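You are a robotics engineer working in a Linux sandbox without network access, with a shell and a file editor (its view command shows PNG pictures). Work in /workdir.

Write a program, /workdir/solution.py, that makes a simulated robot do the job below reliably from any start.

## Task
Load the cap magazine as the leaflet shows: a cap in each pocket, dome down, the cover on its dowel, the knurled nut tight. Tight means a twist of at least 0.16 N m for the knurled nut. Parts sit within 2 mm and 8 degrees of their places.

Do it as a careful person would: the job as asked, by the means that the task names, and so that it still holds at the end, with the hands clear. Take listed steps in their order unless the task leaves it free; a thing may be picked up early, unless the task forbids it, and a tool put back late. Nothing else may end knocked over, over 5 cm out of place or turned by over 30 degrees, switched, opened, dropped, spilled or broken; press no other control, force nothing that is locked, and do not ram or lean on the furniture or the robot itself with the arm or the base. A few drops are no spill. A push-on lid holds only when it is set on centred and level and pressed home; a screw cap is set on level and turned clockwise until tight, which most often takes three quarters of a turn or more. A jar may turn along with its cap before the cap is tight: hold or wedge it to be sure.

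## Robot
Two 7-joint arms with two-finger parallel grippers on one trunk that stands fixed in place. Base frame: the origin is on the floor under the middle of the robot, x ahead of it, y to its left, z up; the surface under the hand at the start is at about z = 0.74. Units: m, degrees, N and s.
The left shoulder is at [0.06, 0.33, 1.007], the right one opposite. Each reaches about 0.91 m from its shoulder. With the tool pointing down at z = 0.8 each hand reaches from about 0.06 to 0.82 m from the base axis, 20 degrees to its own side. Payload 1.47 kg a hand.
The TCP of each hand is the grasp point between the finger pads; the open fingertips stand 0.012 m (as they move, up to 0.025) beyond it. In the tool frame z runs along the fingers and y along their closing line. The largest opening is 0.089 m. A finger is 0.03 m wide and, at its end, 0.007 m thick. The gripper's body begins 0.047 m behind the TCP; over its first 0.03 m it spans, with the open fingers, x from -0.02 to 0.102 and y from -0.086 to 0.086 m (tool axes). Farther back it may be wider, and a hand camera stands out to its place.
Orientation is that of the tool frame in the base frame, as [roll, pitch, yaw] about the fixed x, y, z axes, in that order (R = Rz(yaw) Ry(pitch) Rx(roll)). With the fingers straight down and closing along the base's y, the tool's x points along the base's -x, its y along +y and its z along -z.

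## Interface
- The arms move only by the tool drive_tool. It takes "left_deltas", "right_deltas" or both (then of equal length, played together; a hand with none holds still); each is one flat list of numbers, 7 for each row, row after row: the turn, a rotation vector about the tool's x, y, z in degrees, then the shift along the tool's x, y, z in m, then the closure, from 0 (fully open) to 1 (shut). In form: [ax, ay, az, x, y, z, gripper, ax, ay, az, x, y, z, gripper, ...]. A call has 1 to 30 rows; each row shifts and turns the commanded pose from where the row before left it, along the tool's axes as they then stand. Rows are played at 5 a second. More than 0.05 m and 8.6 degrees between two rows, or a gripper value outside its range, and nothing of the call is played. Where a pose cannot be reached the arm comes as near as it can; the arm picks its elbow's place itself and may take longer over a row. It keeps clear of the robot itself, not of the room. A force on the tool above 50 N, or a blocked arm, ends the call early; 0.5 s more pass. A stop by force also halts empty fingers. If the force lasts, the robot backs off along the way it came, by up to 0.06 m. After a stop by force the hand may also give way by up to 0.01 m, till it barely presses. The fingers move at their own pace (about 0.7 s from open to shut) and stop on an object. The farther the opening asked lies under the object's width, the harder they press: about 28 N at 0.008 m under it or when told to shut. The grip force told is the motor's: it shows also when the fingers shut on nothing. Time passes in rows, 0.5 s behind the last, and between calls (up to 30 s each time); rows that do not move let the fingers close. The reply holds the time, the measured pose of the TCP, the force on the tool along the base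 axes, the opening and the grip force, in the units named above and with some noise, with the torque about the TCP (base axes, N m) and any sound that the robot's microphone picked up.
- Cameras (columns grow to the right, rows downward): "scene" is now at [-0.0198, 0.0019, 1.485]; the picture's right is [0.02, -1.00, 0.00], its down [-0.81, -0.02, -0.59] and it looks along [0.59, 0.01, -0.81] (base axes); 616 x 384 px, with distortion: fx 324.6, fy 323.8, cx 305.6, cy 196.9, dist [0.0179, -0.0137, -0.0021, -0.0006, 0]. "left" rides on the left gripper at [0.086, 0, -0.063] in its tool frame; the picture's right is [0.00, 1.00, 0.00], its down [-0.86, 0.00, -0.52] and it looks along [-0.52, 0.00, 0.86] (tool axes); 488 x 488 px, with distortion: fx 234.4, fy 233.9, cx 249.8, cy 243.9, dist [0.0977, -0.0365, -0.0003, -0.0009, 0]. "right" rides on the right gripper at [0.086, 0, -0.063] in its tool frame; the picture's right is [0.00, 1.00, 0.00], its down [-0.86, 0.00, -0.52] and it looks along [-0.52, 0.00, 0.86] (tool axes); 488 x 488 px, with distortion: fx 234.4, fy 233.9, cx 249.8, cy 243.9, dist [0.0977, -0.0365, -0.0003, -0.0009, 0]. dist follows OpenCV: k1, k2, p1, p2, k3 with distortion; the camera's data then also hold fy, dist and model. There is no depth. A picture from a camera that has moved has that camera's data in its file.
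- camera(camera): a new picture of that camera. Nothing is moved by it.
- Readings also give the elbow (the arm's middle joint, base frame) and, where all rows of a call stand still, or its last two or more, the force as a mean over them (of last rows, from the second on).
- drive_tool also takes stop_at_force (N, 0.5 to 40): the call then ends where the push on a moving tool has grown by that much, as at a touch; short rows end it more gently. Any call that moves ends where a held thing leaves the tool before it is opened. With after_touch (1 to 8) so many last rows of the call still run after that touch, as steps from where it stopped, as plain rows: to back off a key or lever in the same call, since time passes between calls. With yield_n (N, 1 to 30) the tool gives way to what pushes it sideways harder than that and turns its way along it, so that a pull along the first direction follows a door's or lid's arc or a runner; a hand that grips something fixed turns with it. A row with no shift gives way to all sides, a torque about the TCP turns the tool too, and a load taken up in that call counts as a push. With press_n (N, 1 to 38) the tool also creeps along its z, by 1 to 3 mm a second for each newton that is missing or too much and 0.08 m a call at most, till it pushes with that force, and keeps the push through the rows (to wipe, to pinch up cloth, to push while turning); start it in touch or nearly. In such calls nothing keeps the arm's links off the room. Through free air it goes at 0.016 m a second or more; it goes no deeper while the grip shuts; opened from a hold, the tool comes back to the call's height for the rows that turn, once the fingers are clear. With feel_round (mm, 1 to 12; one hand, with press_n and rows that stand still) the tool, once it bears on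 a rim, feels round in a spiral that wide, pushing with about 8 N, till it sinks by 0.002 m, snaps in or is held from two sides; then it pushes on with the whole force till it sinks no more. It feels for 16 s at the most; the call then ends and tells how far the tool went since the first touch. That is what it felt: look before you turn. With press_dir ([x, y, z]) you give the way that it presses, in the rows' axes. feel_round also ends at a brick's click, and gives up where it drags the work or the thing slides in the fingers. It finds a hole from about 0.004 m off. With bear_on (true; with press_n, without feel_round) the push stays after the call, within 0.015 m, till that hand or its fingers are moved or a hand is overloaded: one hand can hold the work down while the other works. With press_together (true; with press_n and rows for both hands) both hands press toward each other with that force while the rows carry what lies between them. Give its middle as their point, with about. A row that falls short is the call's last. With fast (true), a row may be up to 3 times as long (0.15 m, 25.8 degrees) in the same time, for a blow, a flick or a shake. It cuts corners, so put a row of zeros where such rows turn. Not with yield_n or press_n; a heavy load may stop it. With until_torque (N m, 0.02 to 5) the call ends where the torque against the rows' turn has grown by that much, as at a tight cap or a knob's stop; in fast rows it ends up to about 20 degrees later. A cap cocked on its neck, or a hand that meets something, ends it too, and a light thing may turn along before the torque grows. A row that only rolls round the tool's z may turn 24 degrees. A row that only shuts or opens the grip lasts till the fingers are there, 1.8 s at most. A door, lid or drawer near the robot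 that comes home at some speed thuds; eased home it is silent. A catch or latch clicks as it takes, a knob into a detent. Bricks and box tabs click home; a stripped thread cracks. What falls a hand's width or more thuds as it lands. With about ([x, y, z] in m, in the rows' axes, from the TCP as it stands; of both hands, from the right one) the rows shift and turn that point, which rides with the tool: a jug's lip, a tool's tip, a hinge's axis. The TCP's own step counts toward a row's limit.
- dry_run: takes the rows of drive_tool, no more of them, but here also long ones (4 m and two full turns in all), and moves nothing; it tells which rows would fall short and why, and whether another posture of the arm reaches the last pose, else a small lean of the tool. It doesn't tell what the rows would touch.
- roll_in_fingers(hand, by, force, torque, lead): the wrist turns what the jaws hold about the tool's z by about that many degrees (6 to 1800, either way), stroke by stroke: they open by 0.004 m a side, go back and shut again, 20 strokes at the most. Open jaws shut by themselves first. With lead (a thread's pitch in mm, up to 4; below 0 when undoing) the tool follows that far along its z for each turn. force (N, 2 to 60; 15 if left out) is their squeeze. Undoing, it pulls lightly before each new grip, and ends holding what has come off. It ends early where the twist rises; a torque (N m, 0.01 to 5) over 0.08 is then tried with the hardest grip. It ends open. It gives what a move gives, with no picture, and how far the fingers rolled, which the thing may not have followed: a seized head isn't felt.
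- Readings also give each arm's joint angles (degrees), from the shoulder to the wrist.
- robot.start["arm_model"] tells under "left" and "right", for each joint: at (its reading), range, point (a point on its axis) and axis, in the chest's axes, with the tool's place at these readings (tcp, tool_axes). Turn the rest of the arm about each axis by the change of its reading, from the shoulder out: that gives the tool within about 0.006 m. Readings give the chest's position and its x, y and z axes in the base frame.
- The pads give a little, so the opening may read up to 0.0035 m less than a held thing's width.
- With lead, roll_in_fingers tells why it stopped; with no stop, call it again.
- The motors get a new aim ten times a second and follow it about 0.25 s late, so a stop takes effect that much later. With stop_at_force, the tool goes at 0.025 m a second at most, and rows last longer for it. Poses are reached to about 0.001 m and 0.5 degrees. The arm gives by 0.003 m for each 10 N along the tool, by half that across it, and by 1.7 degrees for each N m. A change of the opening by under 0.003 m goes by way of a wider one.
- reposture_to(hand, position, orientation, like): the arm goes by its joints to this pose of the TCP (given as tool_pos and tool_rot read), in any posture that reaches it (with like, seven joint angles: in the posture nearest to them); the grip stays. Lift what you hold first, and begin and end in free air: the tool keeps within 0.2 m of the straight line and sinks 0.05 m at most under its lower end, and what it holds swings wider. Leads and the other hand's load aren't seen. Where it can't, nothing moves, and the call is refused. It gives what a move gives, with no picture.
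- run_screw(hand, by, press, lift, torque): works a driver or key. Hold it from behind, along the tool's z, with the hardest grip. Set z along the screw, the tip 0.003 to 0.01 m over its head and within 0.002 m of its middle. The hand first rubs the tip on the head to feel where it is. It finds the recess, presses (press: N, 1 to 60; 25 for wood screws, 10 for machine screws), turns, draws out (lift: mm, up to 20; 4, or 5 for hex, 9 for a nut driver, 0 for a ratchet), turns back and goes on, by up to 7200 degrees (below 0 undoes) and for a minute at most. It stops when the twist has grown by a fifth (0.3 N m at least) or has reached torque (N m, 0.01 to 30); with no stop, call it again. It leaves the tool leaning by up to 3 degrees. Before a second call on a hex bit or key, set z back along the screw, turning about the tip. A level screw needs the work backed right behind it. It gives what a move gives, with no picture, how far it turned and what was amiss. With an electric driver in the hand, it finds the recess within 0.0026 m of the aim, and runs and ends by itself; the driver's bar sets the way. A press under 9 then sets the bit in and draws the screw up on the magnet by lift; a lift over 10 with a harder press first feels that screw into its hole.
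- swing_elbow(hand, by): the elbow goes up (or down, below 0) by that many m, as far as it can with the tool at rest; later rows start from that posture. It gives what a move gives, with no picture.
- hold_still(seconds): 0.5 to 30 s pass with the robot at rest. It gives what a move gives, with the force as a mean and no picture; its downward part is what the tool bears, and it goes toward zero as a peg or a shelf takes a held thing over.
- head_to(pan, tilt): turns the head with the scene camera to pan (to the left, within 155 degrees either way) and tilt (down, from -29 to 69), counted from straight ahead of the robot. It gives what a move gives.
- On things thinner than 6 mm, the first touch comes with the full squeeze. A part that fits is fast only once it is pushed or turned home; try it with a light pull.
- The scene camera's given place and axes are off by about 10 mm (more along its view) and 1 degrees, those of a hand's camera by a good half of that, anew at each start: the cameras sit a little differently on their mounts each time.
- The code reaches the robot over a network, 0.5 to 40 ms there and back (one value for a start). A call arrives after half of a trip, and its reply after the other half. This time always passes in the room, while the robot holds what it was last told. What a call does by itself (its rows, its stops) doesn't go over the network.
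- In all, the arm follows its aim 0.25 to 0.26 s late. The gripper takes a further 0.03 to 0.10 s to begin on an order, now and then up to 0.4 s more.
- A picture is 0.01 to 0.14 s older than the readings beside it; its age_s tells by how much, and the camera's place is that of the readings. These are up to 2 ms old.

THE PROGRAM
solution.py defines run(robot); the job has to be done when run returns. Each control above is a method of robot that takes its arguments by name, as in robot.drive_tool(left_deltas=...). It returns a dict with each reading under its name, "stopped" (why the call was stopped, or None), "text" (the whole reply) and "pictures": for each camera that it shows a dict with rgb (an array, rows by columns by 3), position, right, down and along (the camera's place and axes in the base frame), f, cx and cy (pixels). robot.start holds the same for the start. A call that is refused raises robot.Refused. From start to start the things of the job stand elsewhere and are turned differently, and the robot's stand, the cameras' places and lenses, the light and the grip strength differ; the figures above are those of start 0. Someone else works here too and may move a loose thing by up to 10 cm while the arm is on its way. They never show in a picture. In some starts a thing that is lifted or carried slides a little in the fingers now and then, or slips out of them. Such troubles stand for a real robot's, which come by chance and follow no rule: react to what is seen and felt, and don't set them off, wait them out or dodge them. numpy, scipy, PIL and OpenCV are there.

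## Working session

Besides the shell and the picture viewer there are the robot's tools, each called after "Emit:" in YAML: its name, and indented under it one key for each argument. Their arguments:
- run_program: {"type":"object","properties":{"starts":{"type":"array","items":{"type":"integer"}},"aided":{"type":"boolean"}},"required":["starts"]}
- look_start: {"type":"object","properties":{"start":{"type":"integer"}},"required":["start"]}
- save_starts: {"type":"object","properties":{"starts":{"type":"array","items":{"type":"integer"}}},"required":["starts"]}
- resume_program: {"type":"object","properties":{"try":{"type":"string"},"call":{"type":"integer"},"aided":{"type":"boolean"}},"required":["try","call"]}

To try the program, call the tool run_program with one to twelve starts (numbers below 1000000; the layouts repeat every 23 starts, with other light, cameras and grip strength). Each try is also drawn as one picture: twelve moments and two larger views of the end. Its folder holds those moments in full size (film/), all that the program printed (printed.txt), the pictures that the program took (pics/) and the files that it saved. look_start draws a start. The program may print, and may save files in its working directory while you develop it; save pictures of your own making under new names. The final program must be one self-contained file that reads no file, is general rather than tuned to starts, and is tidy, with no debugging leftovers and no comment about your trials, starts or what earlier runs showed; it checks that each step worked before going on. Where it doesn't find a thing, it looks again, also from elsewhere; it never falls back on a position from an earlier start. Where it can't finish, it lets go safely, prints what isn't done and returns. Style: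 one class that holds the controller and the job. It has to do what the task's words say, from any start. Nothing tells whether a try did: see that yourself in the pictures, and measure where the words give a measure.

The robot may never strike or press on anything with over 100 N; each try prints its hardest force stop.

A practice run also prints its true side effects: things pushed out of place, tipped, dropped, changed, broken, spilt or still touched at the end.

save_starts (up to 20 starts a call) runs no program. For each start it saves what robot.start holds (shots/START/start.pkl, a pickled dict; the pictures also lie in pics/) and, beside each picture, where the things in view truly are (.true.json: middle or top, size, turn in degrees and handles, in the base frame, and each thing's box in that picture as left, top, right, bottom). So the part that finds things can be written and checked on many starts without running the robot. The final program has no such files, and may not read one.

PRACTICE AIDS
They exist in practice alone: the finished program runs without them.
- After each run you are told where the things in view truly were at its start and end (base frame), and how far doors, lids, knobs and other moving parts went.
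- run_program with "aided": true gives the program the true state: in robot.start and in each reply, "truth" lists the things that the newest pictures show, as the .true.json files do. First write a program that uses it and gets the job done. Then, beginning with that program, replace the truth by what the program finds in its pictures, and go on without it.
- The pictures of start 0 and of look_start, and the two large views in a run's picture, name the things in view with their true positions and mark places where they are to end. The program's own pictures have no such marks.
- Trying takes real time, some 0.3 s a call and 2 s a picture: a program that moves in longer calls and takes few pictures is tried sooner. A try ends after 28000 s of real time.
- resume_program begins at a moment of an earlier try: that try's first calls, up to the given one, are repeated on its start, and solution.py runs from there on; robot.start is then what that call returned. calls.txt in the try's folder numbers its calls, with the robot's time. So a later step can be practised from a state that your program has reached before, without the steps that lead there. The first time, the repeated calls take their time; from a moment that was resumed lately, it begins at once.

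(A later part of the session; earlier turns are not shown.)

```bash
cd /workdir; cat src/1_head.py src/2_see.py
```

```text
"""Loads the cap magazine: the rotor, eight caps, the cover and the knurled nut.

Poses are 4 x 4 matrices in the robot's base frame. A part's frame has its origin in the middle
of its underside and z along its axis; the magazine's frame stands on the bench under the
spindle, with x toward the dowel. The tool's attitude is told by its heading (the side that its
camera is on) and its tilt (the fingers swung out toward that side).
"""
from functools import lru_cache, partial
from itertools import product
from types import SimpleNamespace as Record

import cv2
import numpy as np
from scipy.ndimage import binary_fill_holes, gaussian_filter1d, map_coordinates
from scipy.optimize import least_squares
from scipy.spatial.transform import Rotation

HANDS = ('left', 'right')
SIDE = {'left': 1, 'right': -1}
DOWN = np.diag([1.0, -1.0, -1.0])
CAMERA_MOUNT = np.array([0.0861, 0.0, -0.0632])
FULL_OPENING = 0.0889
FINGER_HALF = 0.015
FINGER_GAP = 0.0012
GRIP_TILTS = np.radians([-25, -12, 0, 12, 22, 32, 45, 55, 65])
GRIP_OFFSETS = np.array([0, 6, -6, 9, -9, 12, -12, 15, -15]) / 1000
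ENDWISE = 0.74
BENCH_GUESS = 0.74
WARM, BLUE, TINTED = range(3)

# The magazine: heights over the bench, and places in its own frame.
PLATE_MIDDLE, PLATE_HALF, PLATE_TOP = np.array([0.0077, 0.0]), np.array([0.0776, 0.085]), 0.0103
DISH_RADIUS, DISH_RIM, DISH_FLOOR = 0.0556, 0.0419, 0.0336
SPINDLE_TOP, DOWEL_TOP, DOWEL_AT = 0.090, 0.076, 0.0635
DISC_RADIUS, DISC_TOP = 0.0505, 0.014
POCKET_AT, POCKET_RADIUS, PIN_AT = 0.0393, 0.0085, 0.022
CAP_RIM, CAP_HEIGHT = 0.007, 0.023
POCKET_ANGLES = np.radians(22.5 + 45 * np.arange(8))
SEAT_HEIGHTS = {'rotor': DISH_FLOOR, 'cover': DISH_FLOOR + 0.030, 'nut': DISH_FLOOR + 0.046}
TRAY_TOP, LEAFLET_LEAN = 0.014, np.radians(26)
THREAD_PITCH, NUT_TORQUE = 1.25, 0.3

# The leaflet's steps, each with the places that it fills; the pockets go by number.
STEPS = (('rotor',), (7, 0, 1, 6), (2, 3, 4, 5), ('cover',), ('nut',))

# rings: (radius, height) of the outline; band and width: the stretch that the fingers grip;
# floor: how low they may reach when the part is put in.
PARTS = {
    'rotor': Record(rings=((0.0505, 0), (0.0505, 0.014), (0.014, 0.030)), middle=0.012, round=False,
                    band=(0.014, 0.030), width=0.028, floor=0.017),
    'cap': Record(rings=((0.0035, 0), (0.0065, 0.0025), (0.008, 0.0065), (0.008, 0.015), (0.008, 0.023)),
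                  middle=0.012, round=True, band=(0.0065, 0.023), width=0.016, floor=0.013),
    'cover': Record(rings=((0.055, 0), (0.055, 0.004), (0.017, 0.016)), middle=0.009, round=False,
                    band=(0.004, 0.016), width=0.034, floor=0.0062),
    'nut': Record(rings=((0.008, 0), (0.015, 0.006), (0.015, 0.018)), middle=0.010, round=True,
                  band=(0.006, 0.018), width=0.030, floor=0.005),
}


class MagazineLoader:
    def __init__(self, robot):
        self.robot = robot
        self.now = dict(robot.start)
        self.closure = dict.fromkeys(HANDS, 0.0)
        self.bias = {hand: np.zeros(3) for hand in HANDS}
        self.arm_offset = {hand: np.zeros(3) for hand in HANDS}
        self.mount_error = {camera: np.zeros(6) for camera in (*HANDS, 'scene')}
        self.bench_colour = {}
        self.parked = set()
        self.magazine = None
        self.tray = None
        self.leaflet = None
        self.loose = {}
        self.numbered = 0
        self.seated = {}
        self.held = None
        self.stock_taken = False
        self.pockets_checked = True
        self.nut_tight = False

    # ------------------------------------------------------------------ geometry

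    @staticmethod
    def pose(position=(0, 0, 0), turn=0.0, axes=None):
        pose = np.eye(4)
        cos, sin = np.cos(turn), np.sin(turn)
        pose[:3, :3] = [[cos, -sin, 0], [sin, cos, 0], [0, 0, 1]] if axes is None else axes
        pose[:3, 3] = position
        return pose

    @staticmethod
    def carry(pose, points):
        return np.asarray(points) @ pose[:3, :3].T + pose[:3, 3]

    @staticmethod
    def wrap(angle):
        return (angle + np.pi) % (2 * np.pi) - np.pi

    @staticmethod
    def turn_of(pose):
        return np.arctan2(pose[1, 0], pose[0, 0])

    @staticmethod
    def shifted(pose, shift):
        pose = pose.copy()
        pose[:3, 3] += shift
        return pose

    def raised(self, pose, rise):
        return self.shifted(pose, [0, 0, rise])

    def swung(self, pose, rotation, height):
        """The pose turned by a rotation vector, about the point that high on its own axis."""
        axes = cv2.Rodrigues(np.array(rotation, float))[0] @ pose[:3, :3]
        return self.pose(pose[:3, 3] + height * (pose[:3, 2] - axes[:, 2]), axes=axes)

    def aligned(self, pose, axis, height):
        """The pose swung the short way till its own axis lies along the given one."""
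        about = np.cross(pose[:3, 2], axis)
        sine = np.linalg.norm(about)
        return self.swung(pose, about / (sine + 1e-12) * np.arctan2(sine, pose[:3, 2] @ axis), height)

    @staticmethod
    def lean_of(pose):
        """How far a part's axis is off the vertical, and toward which side."""
        x, y, z = pose[:3, 2]
        return np.arctan2(np.hypot(x, y), z), np.arctan2(y, x) if np.hypot(x, y) > 0.02 else 0.0

    @staticmethod
    def attitude(heading, tilt=0.0, bank=0.0):
        return Rotation.from_euler('ZYX', [heading, -tilt, bank]).as_matrix() @ DOWN

    @staticmethod
    def angles_of(tool):
        return Rotation.from_matrix(tool[:3, :3] @ DOWN).as_euler('ZYX') * [1, -1, 1]

    @staticmethod
    def ring(radius, height, count, middle=(0, 0)):
        angle = (np.arange(count) + 0.5) * 2 * np.pi / count
        return np.stack([middle[0] + radius * np.cos(angle), middle[1] + radius * np.sin(angle),
                         np.full(count, height)], 1)

    @staticmethod
    def tip_length(opening):
        """How far the fingertips stand beyond the TCP; the fingers swing on 55 mm links."""
        return np.sqrt(0.055 ** 2 - (opening / 2 - 0.009) ** 2) - 0.030

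    def gripper_boxes(self, opening):
        """Camera, palm, body, wrist and fingers as boxes (lower and upper corner) in the tool frame."""
        inner, tip = opening / 2, self.tip_length(opening)
        boxes = [((0.068, -0.02, -0.085), (0.102, 0.02, -0.047)),
                 ((-0.02, -0.06, -0.077), (0.02, 0.06, -0.047)),
                 ((-0.056, -0.062, -0.15), (0.042, 0.062, -0.083)),
                 ((-0.06, -0.08, -0.32), (0.06, 0.08, -0.16))]
        for thickness, half, far, near in ((0.0065, FINGER_HALF, 0.0, 0.013), (0.012, FINGER_HALF, 0.013, 0.04),
                                           (0.02, 0.018, 0.04, 0.05), (0.044, 0.02, 0.05, 0.07)):
            boxes.append(((-half, inner, tip - near), (half, inner + thickness, tip - far)))
            boxes.append(((-half, -inner - thickness, tip - near), (half, -inner, tip - far)))
        return np.array(boxes)

    @lru_cache(maxsize=32)
    def gripper_points(self, opening):
        points = []
        for low, high in self.gripper_boxes(opening):
            step = np.interp(self.tip_length(opening) - high[2], (0, 0.04, 0.11, 0.18), (0.0033, 0.01, 0.012, 0.02))
            counts = np.ceil((high - low) / step).astype(int) + 1
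            grid = np.stack(np.meshgrid(*map(np.linspace, low, high, counts)), -1).reshape(-1, 3)
            points.append(grid[((grid == low) | (grid == high)).any(1)])
        return np.vstack(points)

    @staticmethod
    def circles(kind):
        """A part's outline as circles: radius, height and middle."""
        circles = [(radius, height, (0, 0)) for radius, height in PARTS[kind].rings]
        return circles + [(0.011, 0.0045, (DOWEL_AT, 0))] * (kind == 'cover')

    @lru_cache(maxsize=4)
    def part_points(self, kind):
        return np.vstack([self.ring(radius, height, 24, middle) for radius, height, middle in self.circles(kind)])

    def outline(self, thing):
        return self.carry(thing.pose, self.part_points(thing.kind))

    def middle_of(self, thing):
        return self.carry(thing.pose, [0, 0, PARTS[thing.kind].middle])

    @property
    def bench(self):
        return self.magazine[2, 3]

    @staticmethod
    def kind_for(place):
        return place if place in PARTS else 'cap'

    def seat(self, place):
        if place in SEAT_HEIGHTS:
            return self.raised(self.magazine, SEAT_HEIGHTS[place])
        angle = POCKET_ANGLES[place]
        return self.magazine @ self.pose([POCKET_AT * np.cos(angle), POCKET_AT * np.sin(angle), DISH_FLOOR])

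    # ------------------------------------------------------------------ what is in the way

    def obstacles(self, ignore=None, loose=True):
        """Upright blocks with rounded corners: x, y, turn, half length, half width, radius, top."""
        fixed = [(*PLATE_MIDDLE, 0, *PLATE_HALF, 0, PLATE_TOP), (0, 0, 0, 0, 0, DISH_RADIUS, DISH_RIM),
                 (0, 0, 0, 0, 0, 0.005, SPINDLE_TOP), (0.0395, 0, np.pi / 4, 0.017, 0.017, 0.01, DISH_FLOOR),
                 (DOWEL_AT, 0, 0, 0, 0, 0.007, 0.064), (DOWEL_AT, 0, 0, 0, 0, 0.004, DOWEL_TOP)]
        fixed += [(*PLATE_MIDDLE + (PLATE_HALF - 0.01) * corner, 0, 0, 0, 0.006, 0.016)
                  for corner in product((1, -1), repeat=2)]
        blocks = [(*self.carry(self.magazine, [x, y, 0])[:2], self.turn_of(self.magazine) + turn, *size,
                   self.bench + top) for x, y, turn, *size, top in fixed]
        if self.tray is not None:
            blocks.append((*self.tray.pose[:2, 3], self.turn_of(self.tray.pose), *self.tray.half, 0,
                           self.bench + TRAY_TOP))
        for thing in [*self.seated.values(), *(self.loose.values() if loose else ())]:
            if ignore is None or thing.number != ignore.number:
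                slope = np.hypot(*thing.pose[:2, 2])
                for radius, height, middle in self.circles(thing.kind):
                    x, y, z = self.carry(thing.pose, [*middle, height])
                    blocks.append((x, y, 0, 0, 0, radius, z + radius * slope))
        return np.array(blocks)

    @staticmethod
    def beside(blocks, points):
        """Seen from above, how far each point is outside each block."""
        x, y, turn, length, width, radius, _ = blocks.T[..., None]
        x, y, cos, sin = points[:, 0] - x, points[:, 1] - y, np.cos(turn), np.sin(turn)
        along, across = np.abs(x * cos + y * sin) - length, np.abs(y * cos - x * sin) - width
        inside = np.minimum(np.maximum(along, across), 0)
        return np.hypot(np.maximum(along, 0), np.maximum(across, 0)) + inside - radius

    def ground(self, blocks, points):
        """The height of whatever lies under each point."""
        return np.where(self.beside(blocks, points) <= 0, blocks[:, 6:], self.bench).max(0)

    def footing(self, thing):
        """The height of what a part lies on or is sunk in."""
        around = self.middle_of(thing) + self.ring(PARTS[thing.kind].width / 2 + 0.002, 0, 15)
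        return np.median(self.ground(self.obstacles(thing), around))

    def clearance(self, blocks, points):
        """The least distance from the points to the blocks and the leaflet, told up to 0.02 m."""
        least = 0.02
        if self.leaflet is not None:
            behind, aside, height = self.carry(np.linalg.inv(self.leaflet.pose), points).T
            before = height * np.sin(LEAFLET_LEAN) - behind * np.cos(LEAFLET_LEAN) - np.minimum(0.08 * height, 0.005)
            least = min(least, np.maximum(before, np.abs(aside) - self.leaflet.half - 0.005).min())
        points = points[points[:, 2] < blocks[:, 6].max() + 0.02]
        if len(points):
            middle = points.mean(0, keepdims=True)
            blocks = blocks[self.beside(blocks, middle)[:, 0] < np.hypot(*(points - middle)[:, :2].T).max() + 0.02]
            least = np.maximum(self.beside(blocks, points), points[:, 2] - blocks[:, 6:]).min(initial=least)
        return least

    def clear_above(self, tool, points, blocks):
        """The pose, raised till the hand passes well over the bench and all that stands on it."""
        points = self.carry(tool, points)
        rise = max(0.0, self.bench + 0.035 - points[:, 2].min())
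        while tool[2, 3] + rise < self.bench + 0.23 and self.clearance(blocks, points + [0, 0, rise]) < 0.014:
            rise += 0.006
        return self.raised(tool, rise)

    # ------------------------------------------------------------------ the arms

    def ask(self, control, **arguments):
        reply = getattr(self.robot, control)(**arguments)
        self.now.update(reply)
        return reply

    def tool(self, hand):
        axes = Rotation.from_euler('xyz', self.now[hand + '_tool_rot'], degrees=True).as_matrix()
        return self.pose(self.now[hand + '_tool_pos'] + self.bias[hand], axes=axes)

    def opening(self, hand):
        return self.now[hand + '_gripper_width']

    @staticmethod
    def from_shoulder(hand, point):
        return np.asarray(point) - np.array([0.06, 0.33 * SIDE[hand], 1.007])[:len(point)]

    def bearing(self, hand, point):
        x, y = self.from_shoulder(hand, point[:2])
        return np.arctan2(y, x)

    def distance(self, hand, point):
        return np.linalg.norm(self.from_shoulder(hand, point[:2]))

    def nearer_hand(self, point):
        return min(HANDS, key=lambda hand: self.distance(hand, point) + 0.05 * (hand in self.parked))

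    def posture(self, hand, tool):
        """For a pose, with the elbow up: the spare reach, the wrist's bend and the last joint's turn."""
        along = tool[:3, 2]
        hub = forearm = self.from_shoulder(hand, tool[:3, 3] - 0.247 * along)
        for _ in range(5):
            out = forearm - (forearm @ along) * along
            out /= np.linalg.norm(out) + 1e-9
            wrist = hub - 0.076 * out
            span = np.linalg.norm(wrist)
            slope = np.arcsin(wrist[2] / span) - np.arccos(min(1, (span ** 2 + 0.0347) / (0.7024 * span))) - 0.2225
            forearm = np.array([*np.cos(slope) * wrist[:2] / np.hypot(*wrist[:2]), np.sin(slope)])
        return 0.649 - span, np.arccos(forearm @ along), np.arctan2(out @ tool[:3, 1], out @ tool[:3, 0])

    def within_reach(self, hand, tool, spare=0.02):
        """The pose, drawn toward the shoulder as far as the arm needs."""
        bearing = self.bearing(hand, tool[:3, 3])
        for _ in range(60):
            if self.posture(hand, tool)[0] >= spare:
                break
            tool = self.shifted(tool, [-0.005 * np.cos(bearing), -0.005 * np.sin(bearing), 0])
        return tool

    def between(self, hand, start, end, step, turn=np.radians(7.5)):
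        """Poses along a straight move that turns the way the wrist joint allows."""
        angles = []
        for tool in (start, end):
            bearing = self.bearing(hand, tool[:3, 3] - 0.247 * tool[:3, 2])
            heading, tilt, bank = self.angles_of(tool)
            angles.append(np.array([bearing + self.wrap(heading - bearing), tilt, bank]))
< truncated lines 320-489 >
... DISH_RADIUS)

    def from_above(self, view, middle, half, height, cell):
        """The picture laid on a level plane: colours, where they are valid, and the cells' places."""
        steps = np.arange(-half, half + cell / 2, cell)
        x, y = np.meshgrid(middle[0] + steps, middle[1] + steps, indexing='ij')
        places = np.stack([x, y, np.full_like(x, height)], -1)
        pixels = self.project(view, places.reshape(-1, 3)).reshape(*x.shape, 2).astype(np.float32)
        valid = self.in_view(view, places.reshape(-1, 3), 0.003).reshape(x.shape)
        return cv2.remap(view.colour, pixels[..., 0], pixels[..., 1], cv2.INTER_LINEAR), valid, places

    def sample(self, view, layer, points):
        return map_coordinates(layer, self.project(view, points).T[::-1], order=1)

    @staticmethod
    def warmth(colour):
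        return (colour[..., 0] - colour[..., 2]) / (colour[..., 0] + colour[..., 2] + 0.3)

    # ------------------------------------------------------------------ fitting outlines

    def normals(self, view, points, tangents):
        step = self.project(view, points + 1e-3 * tangents) - self.project(view, points)
        return np.stack([-step[:, 1], step[:, 0]], 1) / (np.linalg.norm(step, axis=1)[:, None] + 1e-12)

    def circle_edge(self, view, pose, radius, height, count, middle=(0, 0), hole=False):
        """Points on a circle of a part's upper face, and in the picture their normals off the face."""
        points = self.ring(radius, height, count, middle)
        tangents = np.cross([0, 0, -1 if hole else 1], points - [*middle, height]) / radius
        return points, self.normals(view, self.carry(pose, points), tangents @ pose[:3, :3].T)

    def silhouette(self, view, pose, kind, count=48):
        """Points on the outline of a round part, and their outward normals in the picture."""
        points = np.vstack([self.ring(radius, height, 48) for radius, height in PARTS[kind].rings])
        pixels = self.project(view, self.carry(pose, points))
        hull = cv2.convexHull(pixels.astype(np.float32), returnPoints=False)[:, 0]
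        following = np.roll(hull, -1)
        sides = pixels[following] - pixels[hull]
        lengths = np.linalg.norm(sides, axis=1) + 1e-9
        marks = (np.arange(count) + 0.5) * lengths.sum() / count
        side = np.searchsorted(np.cumsum(lengths), marks)
        share = (1 - (np.cumsum(lengths)[side] - marks) / lengths[side])[:, None]
        normals = np.stack([sides[side, 1], -sides[side, 0]], 1) / lengths[side, None]
        normals *= np.sign(((pixels[hull[side]] - pixels.mean(0)) * normals).sum(1))[:, None]
        return points[hull[side]] * (1 - share) + points[following[side]] * share, normals

    def magazine_edges(self, view, pose):
        origin = self.carry(np.linalg.inv(pose), self.eye(view)[0])
        edges = []
        for out in np.array([[1, 0, 0], [0, 1, 0], [-1, 0, 0], [0, -1, 0]]):
            along, half = np.cross([0, 0, 1], out), np.array([*PLATE_HALF, 0])
            points = [*PLATE_MIDDLE, PLATE_TOP] + half * (out + np.linspace(-0.85, 0.85, 30)[:, None] * along)
            free = ((origin - points) @ out < 0.012) & ~self.behind(view, pose, points, 0.06, DISH_RIM)
            free &= np.hypot(points[:, 0] - 0.085, points[:, 1]) > 0.035
            normals = self.normals(view, self.carry(pose, points), pose[:3, :3] @ along)
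            edges.append((points[free], normals[free]))
        points, normals = self.circle_edge(view, pose, DISH_RADIUS, DISH_RIM, 48)
        backdrop = points + (points - origin) * (DISH_RIM - PLATE_TOP) / (origin[2] - DISH_RIM)
        free = (np.abs(backdrop[:, :2] - PLATE_MIDDLE) < PLATE_HALF - 0.004).all(1) & (points[:, 0] < 0.038)
        free &= ((origin - points)[:, :2] * points[:, :2]).sum(1) < 0
        return edges + [(points[free], -normals[free])]

    def rotor_edges(self, view, pose):
        edges = [self.circle_edge(view, pose, DISC_RADIUS, DISC_TOP, 48)]
        for angle in POCKET_ANGLES:
            middle = POCKET_AT * np.array([np.cos(angle), np.sin(angle)])
            edges.append(self.circle_edge(view, pose, POCKET_RADIUS, DISC_TOP, 16, middle, True))
        free = [~self.behind(view, pose, points, 0.016, 0.031) for points, _ in edges]
        return [(points[keep], normals[keep]) for (points, normals), keep in zip(edges, free)]

    def facing(self, view, pose):
        """The cosine between a part's axis and the way to the camera."""
        origin = self.carry(np.linalg.inv(pose), self.eye(view)[0])
        return origin[2] / np.linalg.norm(origin)

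    def round_edges(self, kind, view, pose, whole):
        """A cap's or the nut's upper face, or its whole outline; and the bore where that shows."""
        radius, top = PARTS[kind].rings[-1]
        edges = [self.silhouette(view, pose, kind) if whole else self.circle_edge(view, pose, radius, top, 32)]
        if kind == 'cap':
            if self.facing(view, pose) > 0.35 and not whole:
                edges.append(self.circle_edge(view, pose, 0.0061, top, 24, hole=True))
        elif self.facing(view, pose) > 0.35:
            edges.append(self.circle_edge(view, pose, 0.0044, top, 24, hole=True))
        elif self.facing(view, pose) < -0.35:
            edges.append(self.circle_edge(view, pose, 0.0044, 0, 24))
        return edges

    def edges_of(self, kind, view, pose, whole=False):
        """A thing's visible edges: points in its frame, normals along which its colour ends, and
        the picture's layer that shows this."""
        if kind == 'magazine':
            edges = self.magazine_edges(view, pose)
        elif kind == 'rotor':
            edges = self.rotor_edges(view, pose)
        elif kind == 'cover':
            edges = [self.circle_edge(view, pose, 0.017, 0.016, 48),
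                     self.circle_edge(view, pose, 0.0046, 0.016, 16, hole=True),
                     self.circle_edge(view, pose, 0.0095, 0.0045, 24, (DOWEL_AT, 0))]
        else:
            edges = self.round_edges(kind, view, pose, whole)
        points, normals = (np.vstack(column) for column in zip(*edges))
        layers = np.full(len(points), BLUE if kind in ('rotor', 'magazine') else WARM)
        if whole:
            layers[:len(edges[0][0])] = TINTED
        seen = self.in_view(view, self.carry(pose, points), -0.0008 if kind == 'cap' else 0.001)
        if kind != 'magazine':
            seen &= ~self.behind_dish(view, self.carry(pose, points))
        return points[seen], normals[seen], layers[seen]

    @staticmethod
    def find_edges(view, pixels, normals, layers, reach):
        """How far along each normal its layer falls most steeply, and where it does fall."""
        steps = np.arange(-reach - 2, reach + 2.01, 0.5)
        column, row = pixels.T[..., None] + steps * normals.T[..., None]
        values = map_coordinates(view.layers, [layers[:, None] + 0 * row, row, column], order=1, mode='nearest')
        fall = -2 * gaussian_filter1d(values, 1.5, axis=1, order=1)[:, 3:-3]
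        best = np.clip(fall.argmax(1), 1, fall.shape[1] - 2)
        before, peak, after = (fall[np.arange(len(best)), best + k] for k in (-1, 0, 1))
        found = (peak >= before) & (peak >= after) & (peak > 0.03)
        return steps[3:-3][best] + 0.25 * (before - after) / np.minimum(before - 2 * peak + after, -1e-9), found

    def fit(self, kind, views, place, spread, reaches, whole=False):
        """Fits a thing's edges to pictures. place(values) gives its pose; the values are expected
        within spread of zero. Gives the values and the share of the edges that were matched."""
        spread = np.array(spread, float)
        values, matched = np.zeros(len(spread)), 0.0
        for reach in reaches:
            pose, marks, expected = place(values), [], 0
            for view in views:
                points, normals, layers = self.edges_of(kind, view, pose, whole)
                if len(points):
                    pixels = self.project(view, self.carry(pose, points))
                    offsets, found = self.find_edges(view, pixels, normals, layers, reach)
                    targets = (pixels * normals).sum(1) + offsets
                    marks.append((view, points[found], normals[found], targets[found]))
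                    expected += len(points)
            if sum(len(mark[1]) for mark in marks) < 8:
                return values, 0.0

            def misfit(scaled):
                pose = place(scaled * spread)
                return np.concatenate([(self.project(view, self.carry(pose, points)) * normals).sum(1) - targets
                                       for view, points, normals, targets in marks])

            def cost(scaled):
                scale = max(0.4, reach / 4)
                errors = misfit(scaled) / scale
                return np.r_[scale * np.sign(errors) * np.sqrt(np.log1p(errors ** 2)), 0.5 * scaled]

            scaled = least_squares(cost, values / spread, max_nfev=20).x
            values, matched = scaled * spread, (np.abs(misfit(scaled)) < 1).sum() / expected
        return values, matched

    # ------------------------------------------------------------------ finding the magazine

    def spot_magazine(self, view, near, within):
        """The magazine's rough pose: a blue plate round a grey dish."""
        cell = 0.002
        colour, valid, places = self.from_above(view, near, within + 0.12, BENCH_GUESS + PLATE_TOP, cell)
        blue = np.clip(-self.warmth(colour), 0, 0.15) * valid * (self.warmth(colour) > -0.38) * (colour.min(2) < 1.8)
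        origin = self.eye(view)[0]
        dish = (near[:2] - origin[:2]) * (DISH_RIM - PLATE_TOP) / (origin[2] - BENCH_GUESS - DISH_RIM)
        x, y = np.mgrid[-60:61, -60:61] * cell
        best, pose = 0.03, None
        for turn in np.radians(np.arange(-44, 45, 2)):
            across = np.maximum(np.abs(x * np.cos(turn) + y * np.sin(turn) - PLATE_MIDDLE[0]) - PLATE_HALF[0],
                                np.abs(y * np.cos(turn) - x * np.sin(turn)) - PLATE_HALF[1])
            grey, around = np.hypot(x - dish[0], y - dish[1]) < 0.06, (across > 0) & (across < 0.02)
            plate = (across < 0) & ~grey
            kernel = plate / plate.sum() - 0.5 * grey / grey.sum() - 0.5 * around / around.sum()
            score = cv2.filter2D(blue.astype(np.float32), -1, kernel.astype(np.float32))[60:-60, 60:-60]
            if score.max() > best:
                best = score.max()
                at = places[60:-60, 60:-60][np.unravel_index(score.argmax(), score.shape)]
                pose = self.pose([*at[:2], BENCH_GUESS], turn)
        return pose

    def find_magazine(self):
        for pan, tilt in ((0, 52), (20, 48), (-20, 48), (0, 62)):
            self.ask('head_to', pan=pan, tilt=tilt)
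            self.magazine = self.spot_magazine(self.look('scene'), np.array([0.55, 0.0]), 0.35)
            if self.magazine is not None:
                return
        raise RuntimeError('the magazine was not found')

    def calibrate(self, hand):
        """Views the magazine from all sides: that gives the camera's true mount, and the magazine's
        pose as this arm has it."""
        def place(values):
            self.mount_error[hand] = values[4:]
            return rough @ self.pose(values[:3], values[3])

        for distance, within in ((0.26, 0.08), (0.33, 0.16), (0.29, 0.12)):
            views = [self.look_at(hand, self.magazine[:3, 3], distance)]
            rough = self.spot_magazine(views[0], self.magazine[:3, 3], within)
            if rough is None:
                continue
            for roll, tilt, short in ((-60, 0, 0.05), (-135, 0, 0.05), (-60, 25, 0.025), (0, -12, 0.085),
                                      (60, 25, 0.025), (135, 0, 0.05), (60, 0, 0.05)):
                toward = self.pose(rough[:3, 3], self.bearing(hand, rough[:3, 3]) + np.radians(roll))
                views.append(self.look_at(hand, self.carry(toward, [-short, 0, 0]), distance - 0.025, roll, tilt))
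            values, matched = self.fit('magazine', views, place, [0.01, 0.01, 0.005, 0.05] + [0.005] * 3 + [0.01] * 3,
                                       (14, 9, 5, 3, 2))
            if matched > 0.6:
                return place(values)
            self.mount_error[hand] = np.zeros(6)
        raise RuntimeError('the magazine could not be measured with the %s camera' % hand)

    def pale_patches(self, views, middle, half, height, cell):
        """The large pale patches that most pictures agree on, each as points of a level plane."""
        votes, tries = 0, 0
        for view in views:
            colour, valid, places = self.from_above(view, middle, half, self.bench + height, cell)
            votes = votes + valid * (colour.min(2) > 1.35) * (np.abs(self.warmth(colour)) < 0.17)
            tries = tries + valid
        pale = (votes > 0.6 * tries) & (np.linalg.norm(places[..., :2] - self.magazine[:2, 3], axis=2) > 0.09)
        pale = cv2.morphologyEx(pale.astype(np.uint8), cv2.MORPH_CLOSE, np.ones((3, 3)))
        _, labels = cv2.connectedComponents(pale)
        large = np.flatnonzero(np.bincount(labels.ravel())[1:] * cell ** 2 > 0.005) + 1
        return [places[labels == label][:, :2].astype(np.float32) for label in large]

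    def spot_furniture(self, views):
        """Finds the pale things that stay put: the tray and the foot of the leaflet."""
        spindle, cell = self.magazine[:2, 3], 0.003
        for patch in self.pale_patches(views, spindle, 0.6, 0.008, cell):
            middle, size, turn = cv2.minAreaRect(patch)
            if max(size) < 0.25 and self.on_bench([*middle, 0]) and min(size) > 0.05:
                top = max(self.pale_patches(views, middle, 0.13, TRAY_TOP, 0.001), key=len, default=patch)
                middle, size, turn = cv2.minAreaRect(top)
                self.tray = Record(pose=self.pose([*middle, 0], np.radians(turn)), half=np.array(size) / 2)
            elif max(size) > 0.3 and abs(middle[1] - spindle[1]) < 0.3 and middle[0] > spindle[0]:
                hull = cv2.convexHull(patch)[:, 0]
                sides = [(start, end) for start, end in zip(hull, np.roll(hull, -1, 0))
                         if end[1] - start[1] < -abs(end[0] - start[0])]
                start, end = max(sides, key=lambda side: side[0][1] - side[1][1])
                foot = self.pose([*start, self.bench], np.arctan2(end[0] - start[0], start[1] - end[1]))
                behind, aside, _ = self.carry(np.linalg.inv(foot), np.c_[patch, patch[:, 0] * 0]).T
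                ends = np.array([aside[behind < 0.03].min(), aside[behind < 0.03].max()])
                self.leaflet = Record(pose=foot @ self.pose([-cell, ends.mean(), 0]), half=np.ptp(ends) / 2)

    def survey(self, hand, spots=((0.03, 0.0), (-0.02, 0.27), (-0.24, 0.25)), distance=0.34):
        """Pictures of the hand's half of the bench, from above."""
        return [self.look_at(hand, self.carry(self.magazine, [ahead, aside * SIDE[hand], 0]), distance)
                for ahead, aside in spots]
```

```bash
cd /workdir; sed -n 318,411p src/1_head.py; sed -n 1,80p src/2_see.py
```

```text
            heading, tilt, bank = self.angles_of(tool)
            angles.append(np.array([bearing + self.wrap(heading - bearing), tilt, bank]))
        shift, change = end[:3, 3] - start[:3, 3], angles[1] - angles[0]
        if abs(self.wrap(change[0])) < 0.3:
            change[0] = self.wrap(change[0])
        count = int(max(np.linalg.norm(shift) / step, np.linalg.norm(change) / turn)) + 1
        return [self.pose(start[:3, 3] + shift * share, axes=self.attitude(*(angles[0] + change * share)))
                for share in np.arange(1, count + 1) / count]

    def move(self, hand, *targets, step=0.036, rest=0, **options):
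        """Drives through the targets; tells why the arm stopped, or None."""
        self.parked.discard(hand)
        last, rows = self.tool(hand), []
        for target in targets:
            for tool in self.between(hand, last, target, step):
                change = np.linalg.inv(last) @ tool
                turn = Rotation.from_matrix(change[:3, :3]).as_rotvec(degrees=True)
                rows.append([*turn, *change[:3, 3], self.closure[hand]])
                last = tool
        rows += [[0.0] * 6 + [self.closure[hand]]] * rest
        for first in range(0, len(rows), 30):
            deltas = [float(value) for row in rows[first:first + 30] for value in row]
            stopped = self.ask('drive_tool', **{hand + '_deltas': deltas}, **options)['stopped']
            if stopped:
                return stopped
        return None

    def rise(self, hand, height, step, **options):
        return self.move(hand, self.raised(self.tool(hand), height), step=step, **options)

    def miss(self, hand, target):
        """The tool's distance from a pose, a degree counted as 2 mm."""
        change = np.linalg.inv(self.tool(hand)) @ target
        return max(np.linalg.norm(change[:3, 3]), Rotation.from_matrix(change[:3, :3]).magnitude() * 0.115)

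    def settle(self, hand, target, within=0.0005):
        for _ in range(5):
            if self.miss(hand, target) < within:
                break
            self.move(hand, target, step=0.01)
        return self.miss(hand, target) < 0.002

    def set_fingers(self, hand, opening):
        closure = float(np.clip(1 - opening / FULL_OPENING, 0, 1))
        if closure != self.closure[hand]:
            self.closure[hand] = closure
            self.ask('drive_tool', **{hand + '_deltas': [0.0] * 6 + [closure]})

    def park(self, hand):
        """Stands the arm aside, elbow up and last joint in the middle of its range."""
        if hand in self.parked:
            return
        position = [0.38, 0.47 * SIDE[hand], 1.03]
        rest = self.pose(position, axes=self.attitude(self.bearing(hand, position)))
        if self.magazine is not None:
            self.go_over(hand, rest)
        try:
            self.ask('reposture_to', hand=hand, position=position, like=[-20.0, -20.0, 0.0, 120.0, 0.0, 70.0, 0.0],
                     orientation=Rotation.from_matrix(rest[:3, :3]).as_euler('xyz', degrees=True).tolist())
        except self.robot.Refused:
            self.move(hand, rest)
        self.parked.add(hand)

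    def go_over(self, hand, target):
        """Goes up, across and down to the target, no higher than what stands between asks for."""
        start, points = self.tool(hand), self.gripper_points(round(max(self.opening(hand), 0.016), 3))
        if self.held:
            points = np.vstack([points, self.carry(self.held.in_tool, self.part_points(self.held.thing.kind))])
        blocks = self.obstacles(self.held and self.held.thing)
        corners, way = [target], [start]
        if self.miss(hand, target) > 0.1:
            for index, end in enumerate((start, target)):
                heading, tilt, _ = self.angles_of(end)
                if tilt > np.radians(34):
                    eased = self.pose(end[:3, 3], axes=self.attitude(heading, np.radians(25)))
                    corners.insert(-1 if index else 0, self.within_reach(hand, eased))
        for corner in corners:
            way += self.between(hand, way[-1], corner, 0.025, np.radians(7))
        way = [self.clear_above(self.within_reach(hand, tool, 0.005), points, blocks) for tool in way]
        steps = np.arange(len(way))
        heights = np.array([tool[2, 3] for tool in way])
        heights = (heights - 0.024 * np.abs(steps[:, None] - steps)).max(1)
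        way = [self.within_reach(hand, self.raised(tool, height - tool[2, 3]), 0.004)
               for tool, height in zip(way, heights)]
        return self.move(hand, *way, target, rest=1)

    def travel(self, hand, target):
        """Parks the other arm and brings this one to the target; tells whether it got there."""
        self.park(HANDS[1 - HANDS.index(hand)])
        stopped = self.go_over(hand, target)
        if not stopped and self.miss(hand, target) > 0.004:
            stopped = self.move(hand, target, rest=1)
        return not stopped and self.miss(hand, target) < 0.006

    # ------------------------------------------------------------------ the cameras

    def look(self, camera):
        picture = self.ask('camera', camera=camera)['pictures'][camera]
        view = Record(camera=camera, **picture)
        left, _, right = np.linalg.svd(np.array([view.right, view.down, view.along]).T)
        view.axes, view.boxes = left @ right, None
        rgb = view.rgb.astype(np.float32)
        if camera in HANDS:
            view.position = view.position + self.arm_offset[camera]
            self.bias[camera] += view.position - self.carry(self.tool(camera), CAMERA_MOUNT)
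            view.tool, view.boxes = self.tool(camera), self.gripper_boxes(self.opening(camera))
        if camera not in self.bench_colour:
            grid = np.mgrid[0.3:0.8:0.01, -0.4:0.4:0.01, BENCH_GUESS:1:1].reshape(3, -1).T
            column, row = np.round(self.project(view, grid[self.in_view(view, grid)])).astype(int).T
            self.bench_colour[camera] = np.median(rgb[row, column], 0)
        view.colour = rgb / self.bench_colour[camera]
        warm = view.colour[..., 0] - view.colour[..., 2]
        tinted = 2 * np.clip(self.warmth(view.colour), 0, 0.3) + 0.25 * np.clip(warm, 0, 1.2)
        view.layers = np.stack([warm, -warm, tinted])
        return view

    def look_at(self, hand, point, distance, roll=0, tilt=30):
        """A picture by a hand's camera, aimed at a point from that far; the angles are in degrees."""
        axes = self.attitude(self.bearing(hand, point) + np.radians(roll), np.radians(tilt))
        camera = np.asarray(point) - distance * axes @ [-0.52, 0, 0.854]
        tool = self.within_reach(hand, self.pose(camera - axes @ CAMERA_MOUNT, axes=axes))
        self.set_fingers(hand, FULL_OPENING)
        self.travel(hand, self.clear_above(tool, self.gripper_points(FULL_OPENING), self.obstacles()))
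        return self.look(hand)

    def eye(self, view):
        error = self.mount_error[view.camera]
        return view.position + view.axes @ error[:3], view.axes @ cv2.Rodrigues(error[3:])[0]

    def project(self, view, points):
        origin, axes = self.eye(view)
        seen = (np.atleast_2d(points) - origin) @ axes
        x, y = np.clip(seen[:, :2] / np.maximum(seen[:, 2:], 1e-6), -1.3, 1.3).T
        k1, k2, p1, p2, k3 = view.dist
        square = x * x + y * y
        gain = 1 + square * (k1 + square * (k2 + square * k3))
        return np.stack([view.f * (x * gain + 2 * p1 * x * y + p2 * (square + 2 * x * x)) + view.cx,
                         view.fy * (y * gain + p1 * (square + 2 * y * y) + 2 * p2 * x * y) + view.cy], 1)

    def on_level(self, view, pixel, height):
        """Where the ray through a pixel comes to a height, or to each of several."""
        origin, axes = self.eye(view)
        lens = np.array([[view.f, 0, view.cx], [0, view.fy, view.cy], [0, 0, 1]])
        flat = cv2.undistortPoints(np.array(pixel, float).reshape(1, 1, 2), lens, np.array(view.dist, float))
        ray = axes @ [*flat[0, 0], 1]
        return origin + np.multiply.outer((height - origin[2]) / min(ray[2], -1e-3), ray)

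    def in_view(self, view, points, margin=0.001):
        """Which points lie in the picture and are not behind the camera's own hand."""
        points = np.atleast_2d(points)
        pixels = self.project(view, points)
        seen = ((pixels > 4) & (pixels < np.array(view.rgb.shape[1::-1]) - 5)).all(1)
        if view.boxes is not None:
            to_tool = np.linalg.inv(view.tool)
            origin = self.carry(to_tool, self.eye(view)[0])
            rays = self.carry(to_tool, points) - origin + 1e-9
            for low, high in view.boxes[1:]:
                first, second = (low - margin - origin) / rays, (high + margin - origin) / rays
                enter, leave = np.minimum(first, second).max(1), np.maximum(first, second).min(1)
                seen &= (enter > np.minimum(leave, 1)) | (leave < 0)
        return seen

    def behind(self, view, pose, points, radius, height):
        """Which points of a frame are hidden by a boss of that size on its axis."""
        origin = self.carry(np.linalg.inv(pose), self.eye(view)[0])
        rise = (height - points[:, 2:]) / (origin[2] - points[:, 2:])
        ways = points + (origin - points) * rise * np.linspace(0, 1, 5)[:, None, None]
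        return (np.hypot(ways[..., 0], ways[..., 1]) < radius).any(0) & (points[:, 2] < height)

    def behind_dish(self, view, points, radius=DISH_RADIUS, height=DISH_RIM):
        points = self.carry(np.linalg.inv(self.magazine), points)
        return self.behind(view, self.magazine, points, radius, height) & (np.hypot(*points[:, :2].T) > DISH_RADIUS)

    def from_above(self, view, middle, half, height, cell):
```

```bash
cd /workdir; cat src/3_parts.py
```

```text
    # ------------------------------------------------------------------ finding the parts

    def on_bench(self, point):
        """Whether a loose part can lie at the point: on the bench, before the leaflet."""
        x, y, _ = self.carry(np.linalg.inv(self.magazine), point)
        if self.leaflet is not None:
            behind, aside, _ = self.carry(np.linalg.inv(self.leaflet.pose), point)
            if behind > 0 and abs(aside) < self.leaflet.half + 0.04:
                return False
        return -0.42 < x < 0.32 and abs(y) < 0.65

    @staticmethod
    def hull(pixels):
        """The middle and the area of the convex hull of some pixels."""
        moments = cv2.moments(cv2.convexHull(pixels.astype(np.float32)))
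        area = moments['m00']
        return np.array([moments['m10'], moments['m01']]) / area if area else pixels.mean(0), area

    def blob(self, view, pixels, rise):
        """A patch of pixels as a thing whose middle is that high over its ground: place and true area."""
        middle, area = self.hull(pixels)
        ray = self.on_level(view, middle, self.bench + rise + 0.002 * np.arange(34 * self.stock_taken, -1, -1))
        at = ray[np.argmax(ray[:, 2] - rise < self.ground(self.obstacles(loose=False), ray) + 0.001)]
        origin, axes = self.eye(view)
        depth = (at - origin) @ axes[:, 2]
        area *= (1000 * depth / view.f) ** 2 * depth / np.linalg.norm(at - origin)
        colour = view.colour[pixels[:, 1], pixels[:, 0]].mean(0)
        return Record(at=at, area=area, colour=colour, pixel=middle, pixels=pixels)

    def blobs(self, view, mask, rise):
        """The patches of a mask that lie wholly in view, near enough and over the bench."""
        count, labels, boxes, _ = cv2.connectedComponentsWithStats(mask.astype(np.uint8))
        found = []
        for label in range(1, count):
            left, top, width, tall, size = boxes[label]
            if size >= 10 and min(left, top) > 0 and left + width < mask.shape[1]:
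                patch = labels[top:top + tall, left:left + width] == label
                found.append(self.blob(view, np.argwhere(patch)[:, ::-1] + [left, top], rise))
        return [blob for blob in found if self.on_bench(blob.at) and self.remoteness(view, blob.at) < 1]

    @staticmethod
    def remoteness(view, point):
        """Under 1 where a picture shows a point steeply enough to place it."""
        offset = view.position - point
        return np.hypot(*offset[:2]) / (0.12 + 0.9 * offset[2])

    def unexplained(self, view, mask, kind):
        """The mask without what the seated parts of a kind put into it."""
        circles = {'cap': ((0.0095, 0.012, (0, 0)), (0.0095, 0.024, (0, 0))),
                   'cover': ((0.0185, 0.003, (0, 0)), (0.0185, 0.017, (0, 0)))}[kind]
        mask = binary_fill_holes(mask).astype(np.uint8)
        for thing in self.seated.values():
            if thing.kind == kind:
                points = np.vstack([self.ring(radius, height, 16, middle) for radius, height, middle in circles])
                pixels = np.round(self.project(view, self.carry(thing.pose, points))).astype(np.int32)
                cv2.fillConvexPoly(mask, cv2.convexHull(pixels), 0)
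        return cv2.morphologyEx(mask, cv2.MORPH_OPEN, np.ones((3, 3)))

    def sightings(self, view):
        """The loose parts that a hand camera's picture shows: kind, middle, pixel and turn."""
        colour = cv2.GaussianBlur(view.colour, (0, 0), 0.7)
        warmth = self.warmth(colour)
        gold = colour[..., 1] - colour[..., 2] > 0.52 * (colour[..., 0] - colour[..., 2])
        found = []

        def note(kind, blob, turn=0.0):
            found.append(Record(kind=kind, at=blob.at, pixel=blob.pixel, turn=turn))

        blue = (warmth < -0.22) | (colour[..., 2] - colour[..., 0] > 0.55)
        for blob in self.blobs(view, blue, PARTS['rotor'].middle):
            if 4500 < blob.area < 12500 and blob.colour[2] > 0.7:
                note('rotor', blob)
        for blob in self.blobs(view, self.unexplained(view, (warmth > 0.15) & ~gold, 'cap'), PARTS['cap'].middle):
            if 100 < blob.area < 900 and blob.colour[1] - blob.colour[2] > 0.12 * (blob.colour[0] - blob.colour[2]):
                along = cv2.PCACompute(blob.pixels.astype(float), None)[1][0]
                first = (blob.pixels - blob.pixel) @ along > 0
                for half in (first, ~first) if blob.area > 470 else (slice(None),):
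                    note('cap', self.blob(view, blob.pixels[half], PARTS['cap'].middle))
        yellow = self.blobs(view, self.unexplained(view, (warmth > 0.2) & gold, 'cover'), PARTS['nut'].middle)
        bosses = sorted((blob for blob in yellow if 420 < blob.area < 1600),
                        key=lambda blob: -self.warmth(blob.colour))
        eyes = [blob for blob in yellow if 90 < blob.area < 420]
        for boss in bosses:
            ways = [self.on_level(view, eye.pixel, boss.at[2] - 0.0055) - boss.at for eye in eyes]
            ways = [way for way in ways if abs(np.hypot(*way[:2]) - DOWEL_AT) < 0.008]
            if ways and 'cover' not in self.seated and not any(seen.kind == 'cover' for seen in found):
                note('cover', boss, np.arctan2(ways[0][1], ways[0][0]))
            elif self.warmth(boss.colour) < 0.56 or boss.colour[0] < 1.7:
                note('nut', boss)
        wanted = {self.kind_for(place) for step in STEPS for place in step if place not in self.seated}
        return [seen for seen in found if seen.kind in wanted]

    def shown_at(self, view, thing):
        """Where in a picture the middle of a part's coloured patch should lie."""
        points = self.middle_of(thing) if thing.kind == 'cover' else self.outline(thing)
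        return self.hull(self.project(view, points))[0]

    def update(self, view, keep=None):
        """Brings the loose parts up to date with a picture; gives the numbers of those it shows."""
        fresh, shown = dict(enumerate(self.sightings(view))), set()
        pairs = []
        for (index, seen), thing in product(fresh.items(), self.loose.values()):
            level = self.middle_of(thing)[2]
            shift = self.on_level(view, seen.pixel, level) - self.on_level(view, self.shown_at(view, thing), level)
            if np.linalg.norm(shift) < (0.035 if thing.kind == 'rotor' else 0.015):
                pairs.append((seen.kind != thing.kind, np.linalg.norm(shift), index, thing.number, shift))
        for mistaken, gap, index, number, shift in sorted(pairs, key=lambda pair: pair[:2]):
            thing = self.loose[number]
            if index in fresh and number not in shown and (not mistaken or thing.kind == 'cover'):
                seen = fresh.pop(index)
                shown.add(number)
                if not mistaken and (thing.doubt or not thing.exact):
                    turn = self.wrap(seen.turn - self.turn_of(thing.pose))
                    if seen.kind == 'cover' and abs(turn) > 0.07:
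                        thing.pose = thing.pose @ self.pose(turn=turn)
                    if gap > 0.002:
                        thing.pose = self.shifted(thing.pose, shift)
        for thing in list(self.loose.values()):
            middle = self.middle_of(thing)
            if thing.number not in shown and thing is not keep and not thing.doubt \
                    and self.remoteness(view, middle) < 0.75 and self.in_view(view, self.outline(thing), 0.004).all() \
                    and not self.behind_dish(view, [middle], 0.08, 0.075)[0]:
                del self.loose[thing.number]
        for seen in fresh.values():
            self.numbered += 1
            pose = self.pose(seen.at - [0, 0, PARTS[seen.kind].middle], seen.turn)
            self.loose[self.numbered] = Record(number=self.numbered, kind=seen.kind, pose=pose,
                                               exact=False, doubt=self.stock_taken, failures=[])
            shown.add(self.numbered)
        return shown

    def pocket_turn(self, view, pose):
        """Turns a rotor's rough pose till its pockets lie on the dark spots of the picture."""
        points = self.ring(POCKET_AT, DISC_TOP, 96)
        blue = self.sample(view, view.layers[BLUE], self.carry(pose, points))
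        seen = self.in_view(view, self.carry(pose, points))
        wave = ((blue - np.median(blue)) * seen * np.exp(8j * np.arctan2(points[:, 1], points[:, 0]))).sum()
        return pose @ self.pose(turn=np.angle(wave) / 8)

    def pin_turn(self, views, pose):
        """Turns a rotor's pose by whole pockets, so that its two pin holes lie on its y axis."""
        def darkness(view, turn):
            turned, levels = pose @ self.pose(turn=turn), []
            for radius in (0.0012, 0.0048):
                ring = self.ring(radius, DISC_TOP, 12, (0, PIN_AT))
                points = self.carry(turned, ring)
                free = ~self.behind(view, turned, ring, 0.015, 0.03) & self.in_view(view, points)
                if free.sum() < 7:
                    return 0.0
                levels.append(np.median(self.sample(view, view.colour.sum(2), points[free])))
            return np.log((levels[1] + 0.1) / (levels[0] + 0.1))

        def evidence(turn):
            return 0.2 * (turn == 0) + sum(darkness(view, turn + half) for view in views for half in (0, np.pi))

        return pose @ self.pose(turn=max(np.radians([0, 45, -45, 90]), key=evidence))

    def measure(self, thing, views):
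        """Refines where a part lies and how it is turned; gives how well its edges match."""
        rough = self.pocket_turn(views[-1], thing.pose) if thing.kind == 'rotor' else thing.pose
        part = PARTS[thing.kind]
        toppled = part.round and thing.pose[2, 2] < 0.99

        def place(values):
            turn = values[3] if toppled or not part.round else 0
            return self.shifted(self.swung(rough, [0, 0, turn], part.middle), values[:3])

        values, matched = self.fit(thing.kind, views, place, [0.005, 0.005, 0.0002, 0.1], (7, 4, 2.5, 2), toppled)
        thing.pose = self.pin_turn(views, place(values)) if thing.kind == 'rotor' else place(values)
        return matched

    def rest(self, thing):
        """Squares a part that lies nearly flat or upright, and sets it on what it nearly touches;
        tells how far its lowest point is from that."""
        lean, toward = self.lean_of(thing.pose)
        square = np.round(lean / (np.pi / 2)) * np.pi / 2
        if abs(lean - square) < np.radians(10 if PARTS[thing.kind].round else 2.5):
            axis = [np.sin(square) * np.cos(toward), np.sin(square) * np.sin(toward), np.cos(square)]
            thing.pose = self.aligned(thing.pose, axis, PARTS[thing.kind].middle)
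        lowest = self.outline(thing)[:, 2].min()
        gap = min(self.footing(thing) - lowest, self.bench - lowest, key=abs)
        if abs(gap) < 0.0025:
            thing.pose = self.raised(thing.pose, gap)
        return abs(gap)

    def mouth(self, view, pose):
        """How much brighter a cap's rim shows than its bore; nought where the mouth faces away."""
        if self.facing(view, pose) < 0.35:
            return 0.0
        rim, bore = (self.sample(view, view.colour[..., 0], self.carry(pose, self.ring(radius, CAP_HEIGHT, 24)))
                     for radius in (CAP_RIM, 0.0048))
        return np.clip(np.median(np.log((rim + 0.05) / (bore + 0.05))), -1, 1)

    def orient(self, thing, views):
        """Fits a part that may lie any way round, and at any height; gives how well it matches."""
        part, results = PARTS[thing.kind], []
        rough = self.pocket_turn(views[-1], thing.pose) if thing.kind == 'rotor' else thing.pose
        leans = ((0, 1), (45, 4), (90, 8), (135, 4), (180, 1)) if part.round else ((0, 1), (15, 4))

        def place(start, values):
            return self.shifted(self.swung(start, values[3:], part.middle), values[:3])

        for lean, count in leans:
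            for axis in self.ring(np.sin(np.radians(lean - 0.1)), np.cos(np.radians(lean - 0.1)), count):
                placed = partial(place, self.aligned(rough, axis, part.middle))
                values, matched = self.fit(thing.kind, views, placed, [0.005, 0.005, 0.008, 0.3, 0.3, 0.3],
                                           (10, 6, 4, 2.5, 2), part.round)
                thing.pose = placed(values)
                oddities = int(self.rest(thing) > 0.0025) + int(0.01 < abs(thing.pose[2, 2]) < 0.999)
                hollow = np.mean([self.mouth(view, thing.pose) for view in views]) if thing.kind == 'cap' else 0
                results.append((matched + 0.2 * hollow - 0.07 * oddities, matched, thing.pose))
        _, matched, thing.pose = max(results, key=lambda result: result[0])
        if thing.kind == 'rotor':
            thing.pose = self.pin_turn(views, thing.pose)
        return matched

    def triangulate(self, thing, views):
        """Slides a part along the first picture's line of sight to where the others show it too."""
        middle = self.middle_of(thing)
        ray = self.on_level(views[0], self.project(views[0], middle), self.bench + np.arange(0.006, 0.11, 0.001))
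        misses = 60 * np.abs(ray[:, 2] - middle[2])
        for view in views[1:]:
            pixels = self.project(view, ray) + self.shown_at(view, thing) - self.project(view, middle)
            gaps = [np.linalg.norm(pixels - seen.pixel, axis=1) for seen in self.sightings(view)]
            misses += np.min([*gaps, np.full(len(ray), 12)], 0)
        thing.pose = self.shifted(thing.pose, ray[misses.argmin()] - middle)

    def inspect(self, thing):
        """Views a part from three sides to learn how it lies; it may be gone, or in its place."""
        hand = self.nearer_hand(self.middle_of(thing))
        near = self.distance(hand, self.middle_of(thing)) < 0.64
        views, shown = [], False
        for roll, tilt in ((0, 0), (70, 0), (-70, 0)) if near else ((0, 30), (55, 52), (-55, 52)):
            distance = 0.165 if PARTS[thing.kind].round else 0.22
            view = self.look_at(hand, self.middle_of(thing), distance, roll, tilt)
            views.insert(len(views) if shown else 0, view)
            shown = shown or thing.number in self.update(view)
        self.triangulate(thing, views)
        matched = self.orient(thing, views)
        thing.doubt, thing.exact = False, True
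        for place in self.open_places(thing.kind):
            change = np.linalg.inv(self.seat(place)) @ thing.pose
            turned = {'rotor': abs(change[0, 0]), 'cover': change[0, 0]}.get(thing.kind, 1)
            if np.hypot(*change[:2, 3]) < 0.015 and turned > 0.98 and self.sits(place, views):
                self.take_as_seated(place)
                del self.loose[thing.number]
                return
        middle = self.middle_of(thing)
        twin = any(other is not thing and np.linalg.norm(self.middle_of(other) - middle) < 0.011
                   for other in (*self.loose.values(), *self.seated.values()))
        if twin or (matched < 0.45 and not shown):
            del self.loose[thing.number]

    def open_places(self, kind):
        return [place for step in STEPS for place in step if place not in self.seated and self.kind_for(place) == kind]

    def take_as_seated(self, place):
        self.seated[place] = Record(number=0, kind=self.kind_for(place), pose=self.seat(place))

    def sits(self, place, views):
        """Whether the pictures show the right part down on its seat; the nut must also be tight."""
        kind, seat = self.kind_for(place), self.seat(place)
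        values, matched = self.fit(kind, views, lambda values: seat @ self.pose(values[:3], values[3]),
                                   [0.0004, 0.0004, 0.002, 0.02], (5, 3, 2))
        if kind == 'cap':
            rim = self.carry(seat, self.ring(CAP_RIM, CAP_HEIGHT, 24))
            copper = any(np.median(self.sample(view, self.warmth(view.colour), rim)) > 0.1 for view in views)
            return copper and matched > 0.45 and np.abs(values[:3]).max() < 0.003
        return matched > 0.45 and np.abs(values[:3]).max() < 0.002 and (kind != 'nut' or self.nut_tight)

    def check_pockets(self):
        """Views the rotor from two sides to learn which pockets hold a cap, as far as none is covered."""
        middle = self.carry(self.magazine, [0, 0, DISH_RIM])
        views = [self.look_at(self.nearer_hand(middle), middle, 0.17, roll, 10) for roll in (60, -60)]
        for pocket in range(len(POCKET_ANGLES)):
            gaps = [np.hypot(*(self.outline(thing) - self.seat(pocket)[:3, 3])[:, :2].T).min()
                    for thing in self.loose.values() if self.middle_of(thing)[2] > self.bench + DISH_RIM]
            if self.sits(pocket, views):
                self.take_as_seated(pocket)
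            elif min(gaps, default=1) > 0.025:
                self.seated.pop(pocket, None)
        for view in views:
            self.update(view)
        self.pockets_checked = True

    def search(self, kind):
        """Looks over the bench till a part of that kind is known: as at first, then from elsewhere."""
        others = ((0.14, 0.06), (0.12, 0.33), (-0.08, 0.45), (-0.17, 0.05))
        for arguments, hand in product(((), (others, 0.27)), HANDS):
            for view in self.survey(hand, *arguments):
                self.update(view)
            if any(thing.kind == kind for thing in self.loose.values()):
                return
        raise RuntimeError('no %s was found' % kind)
```

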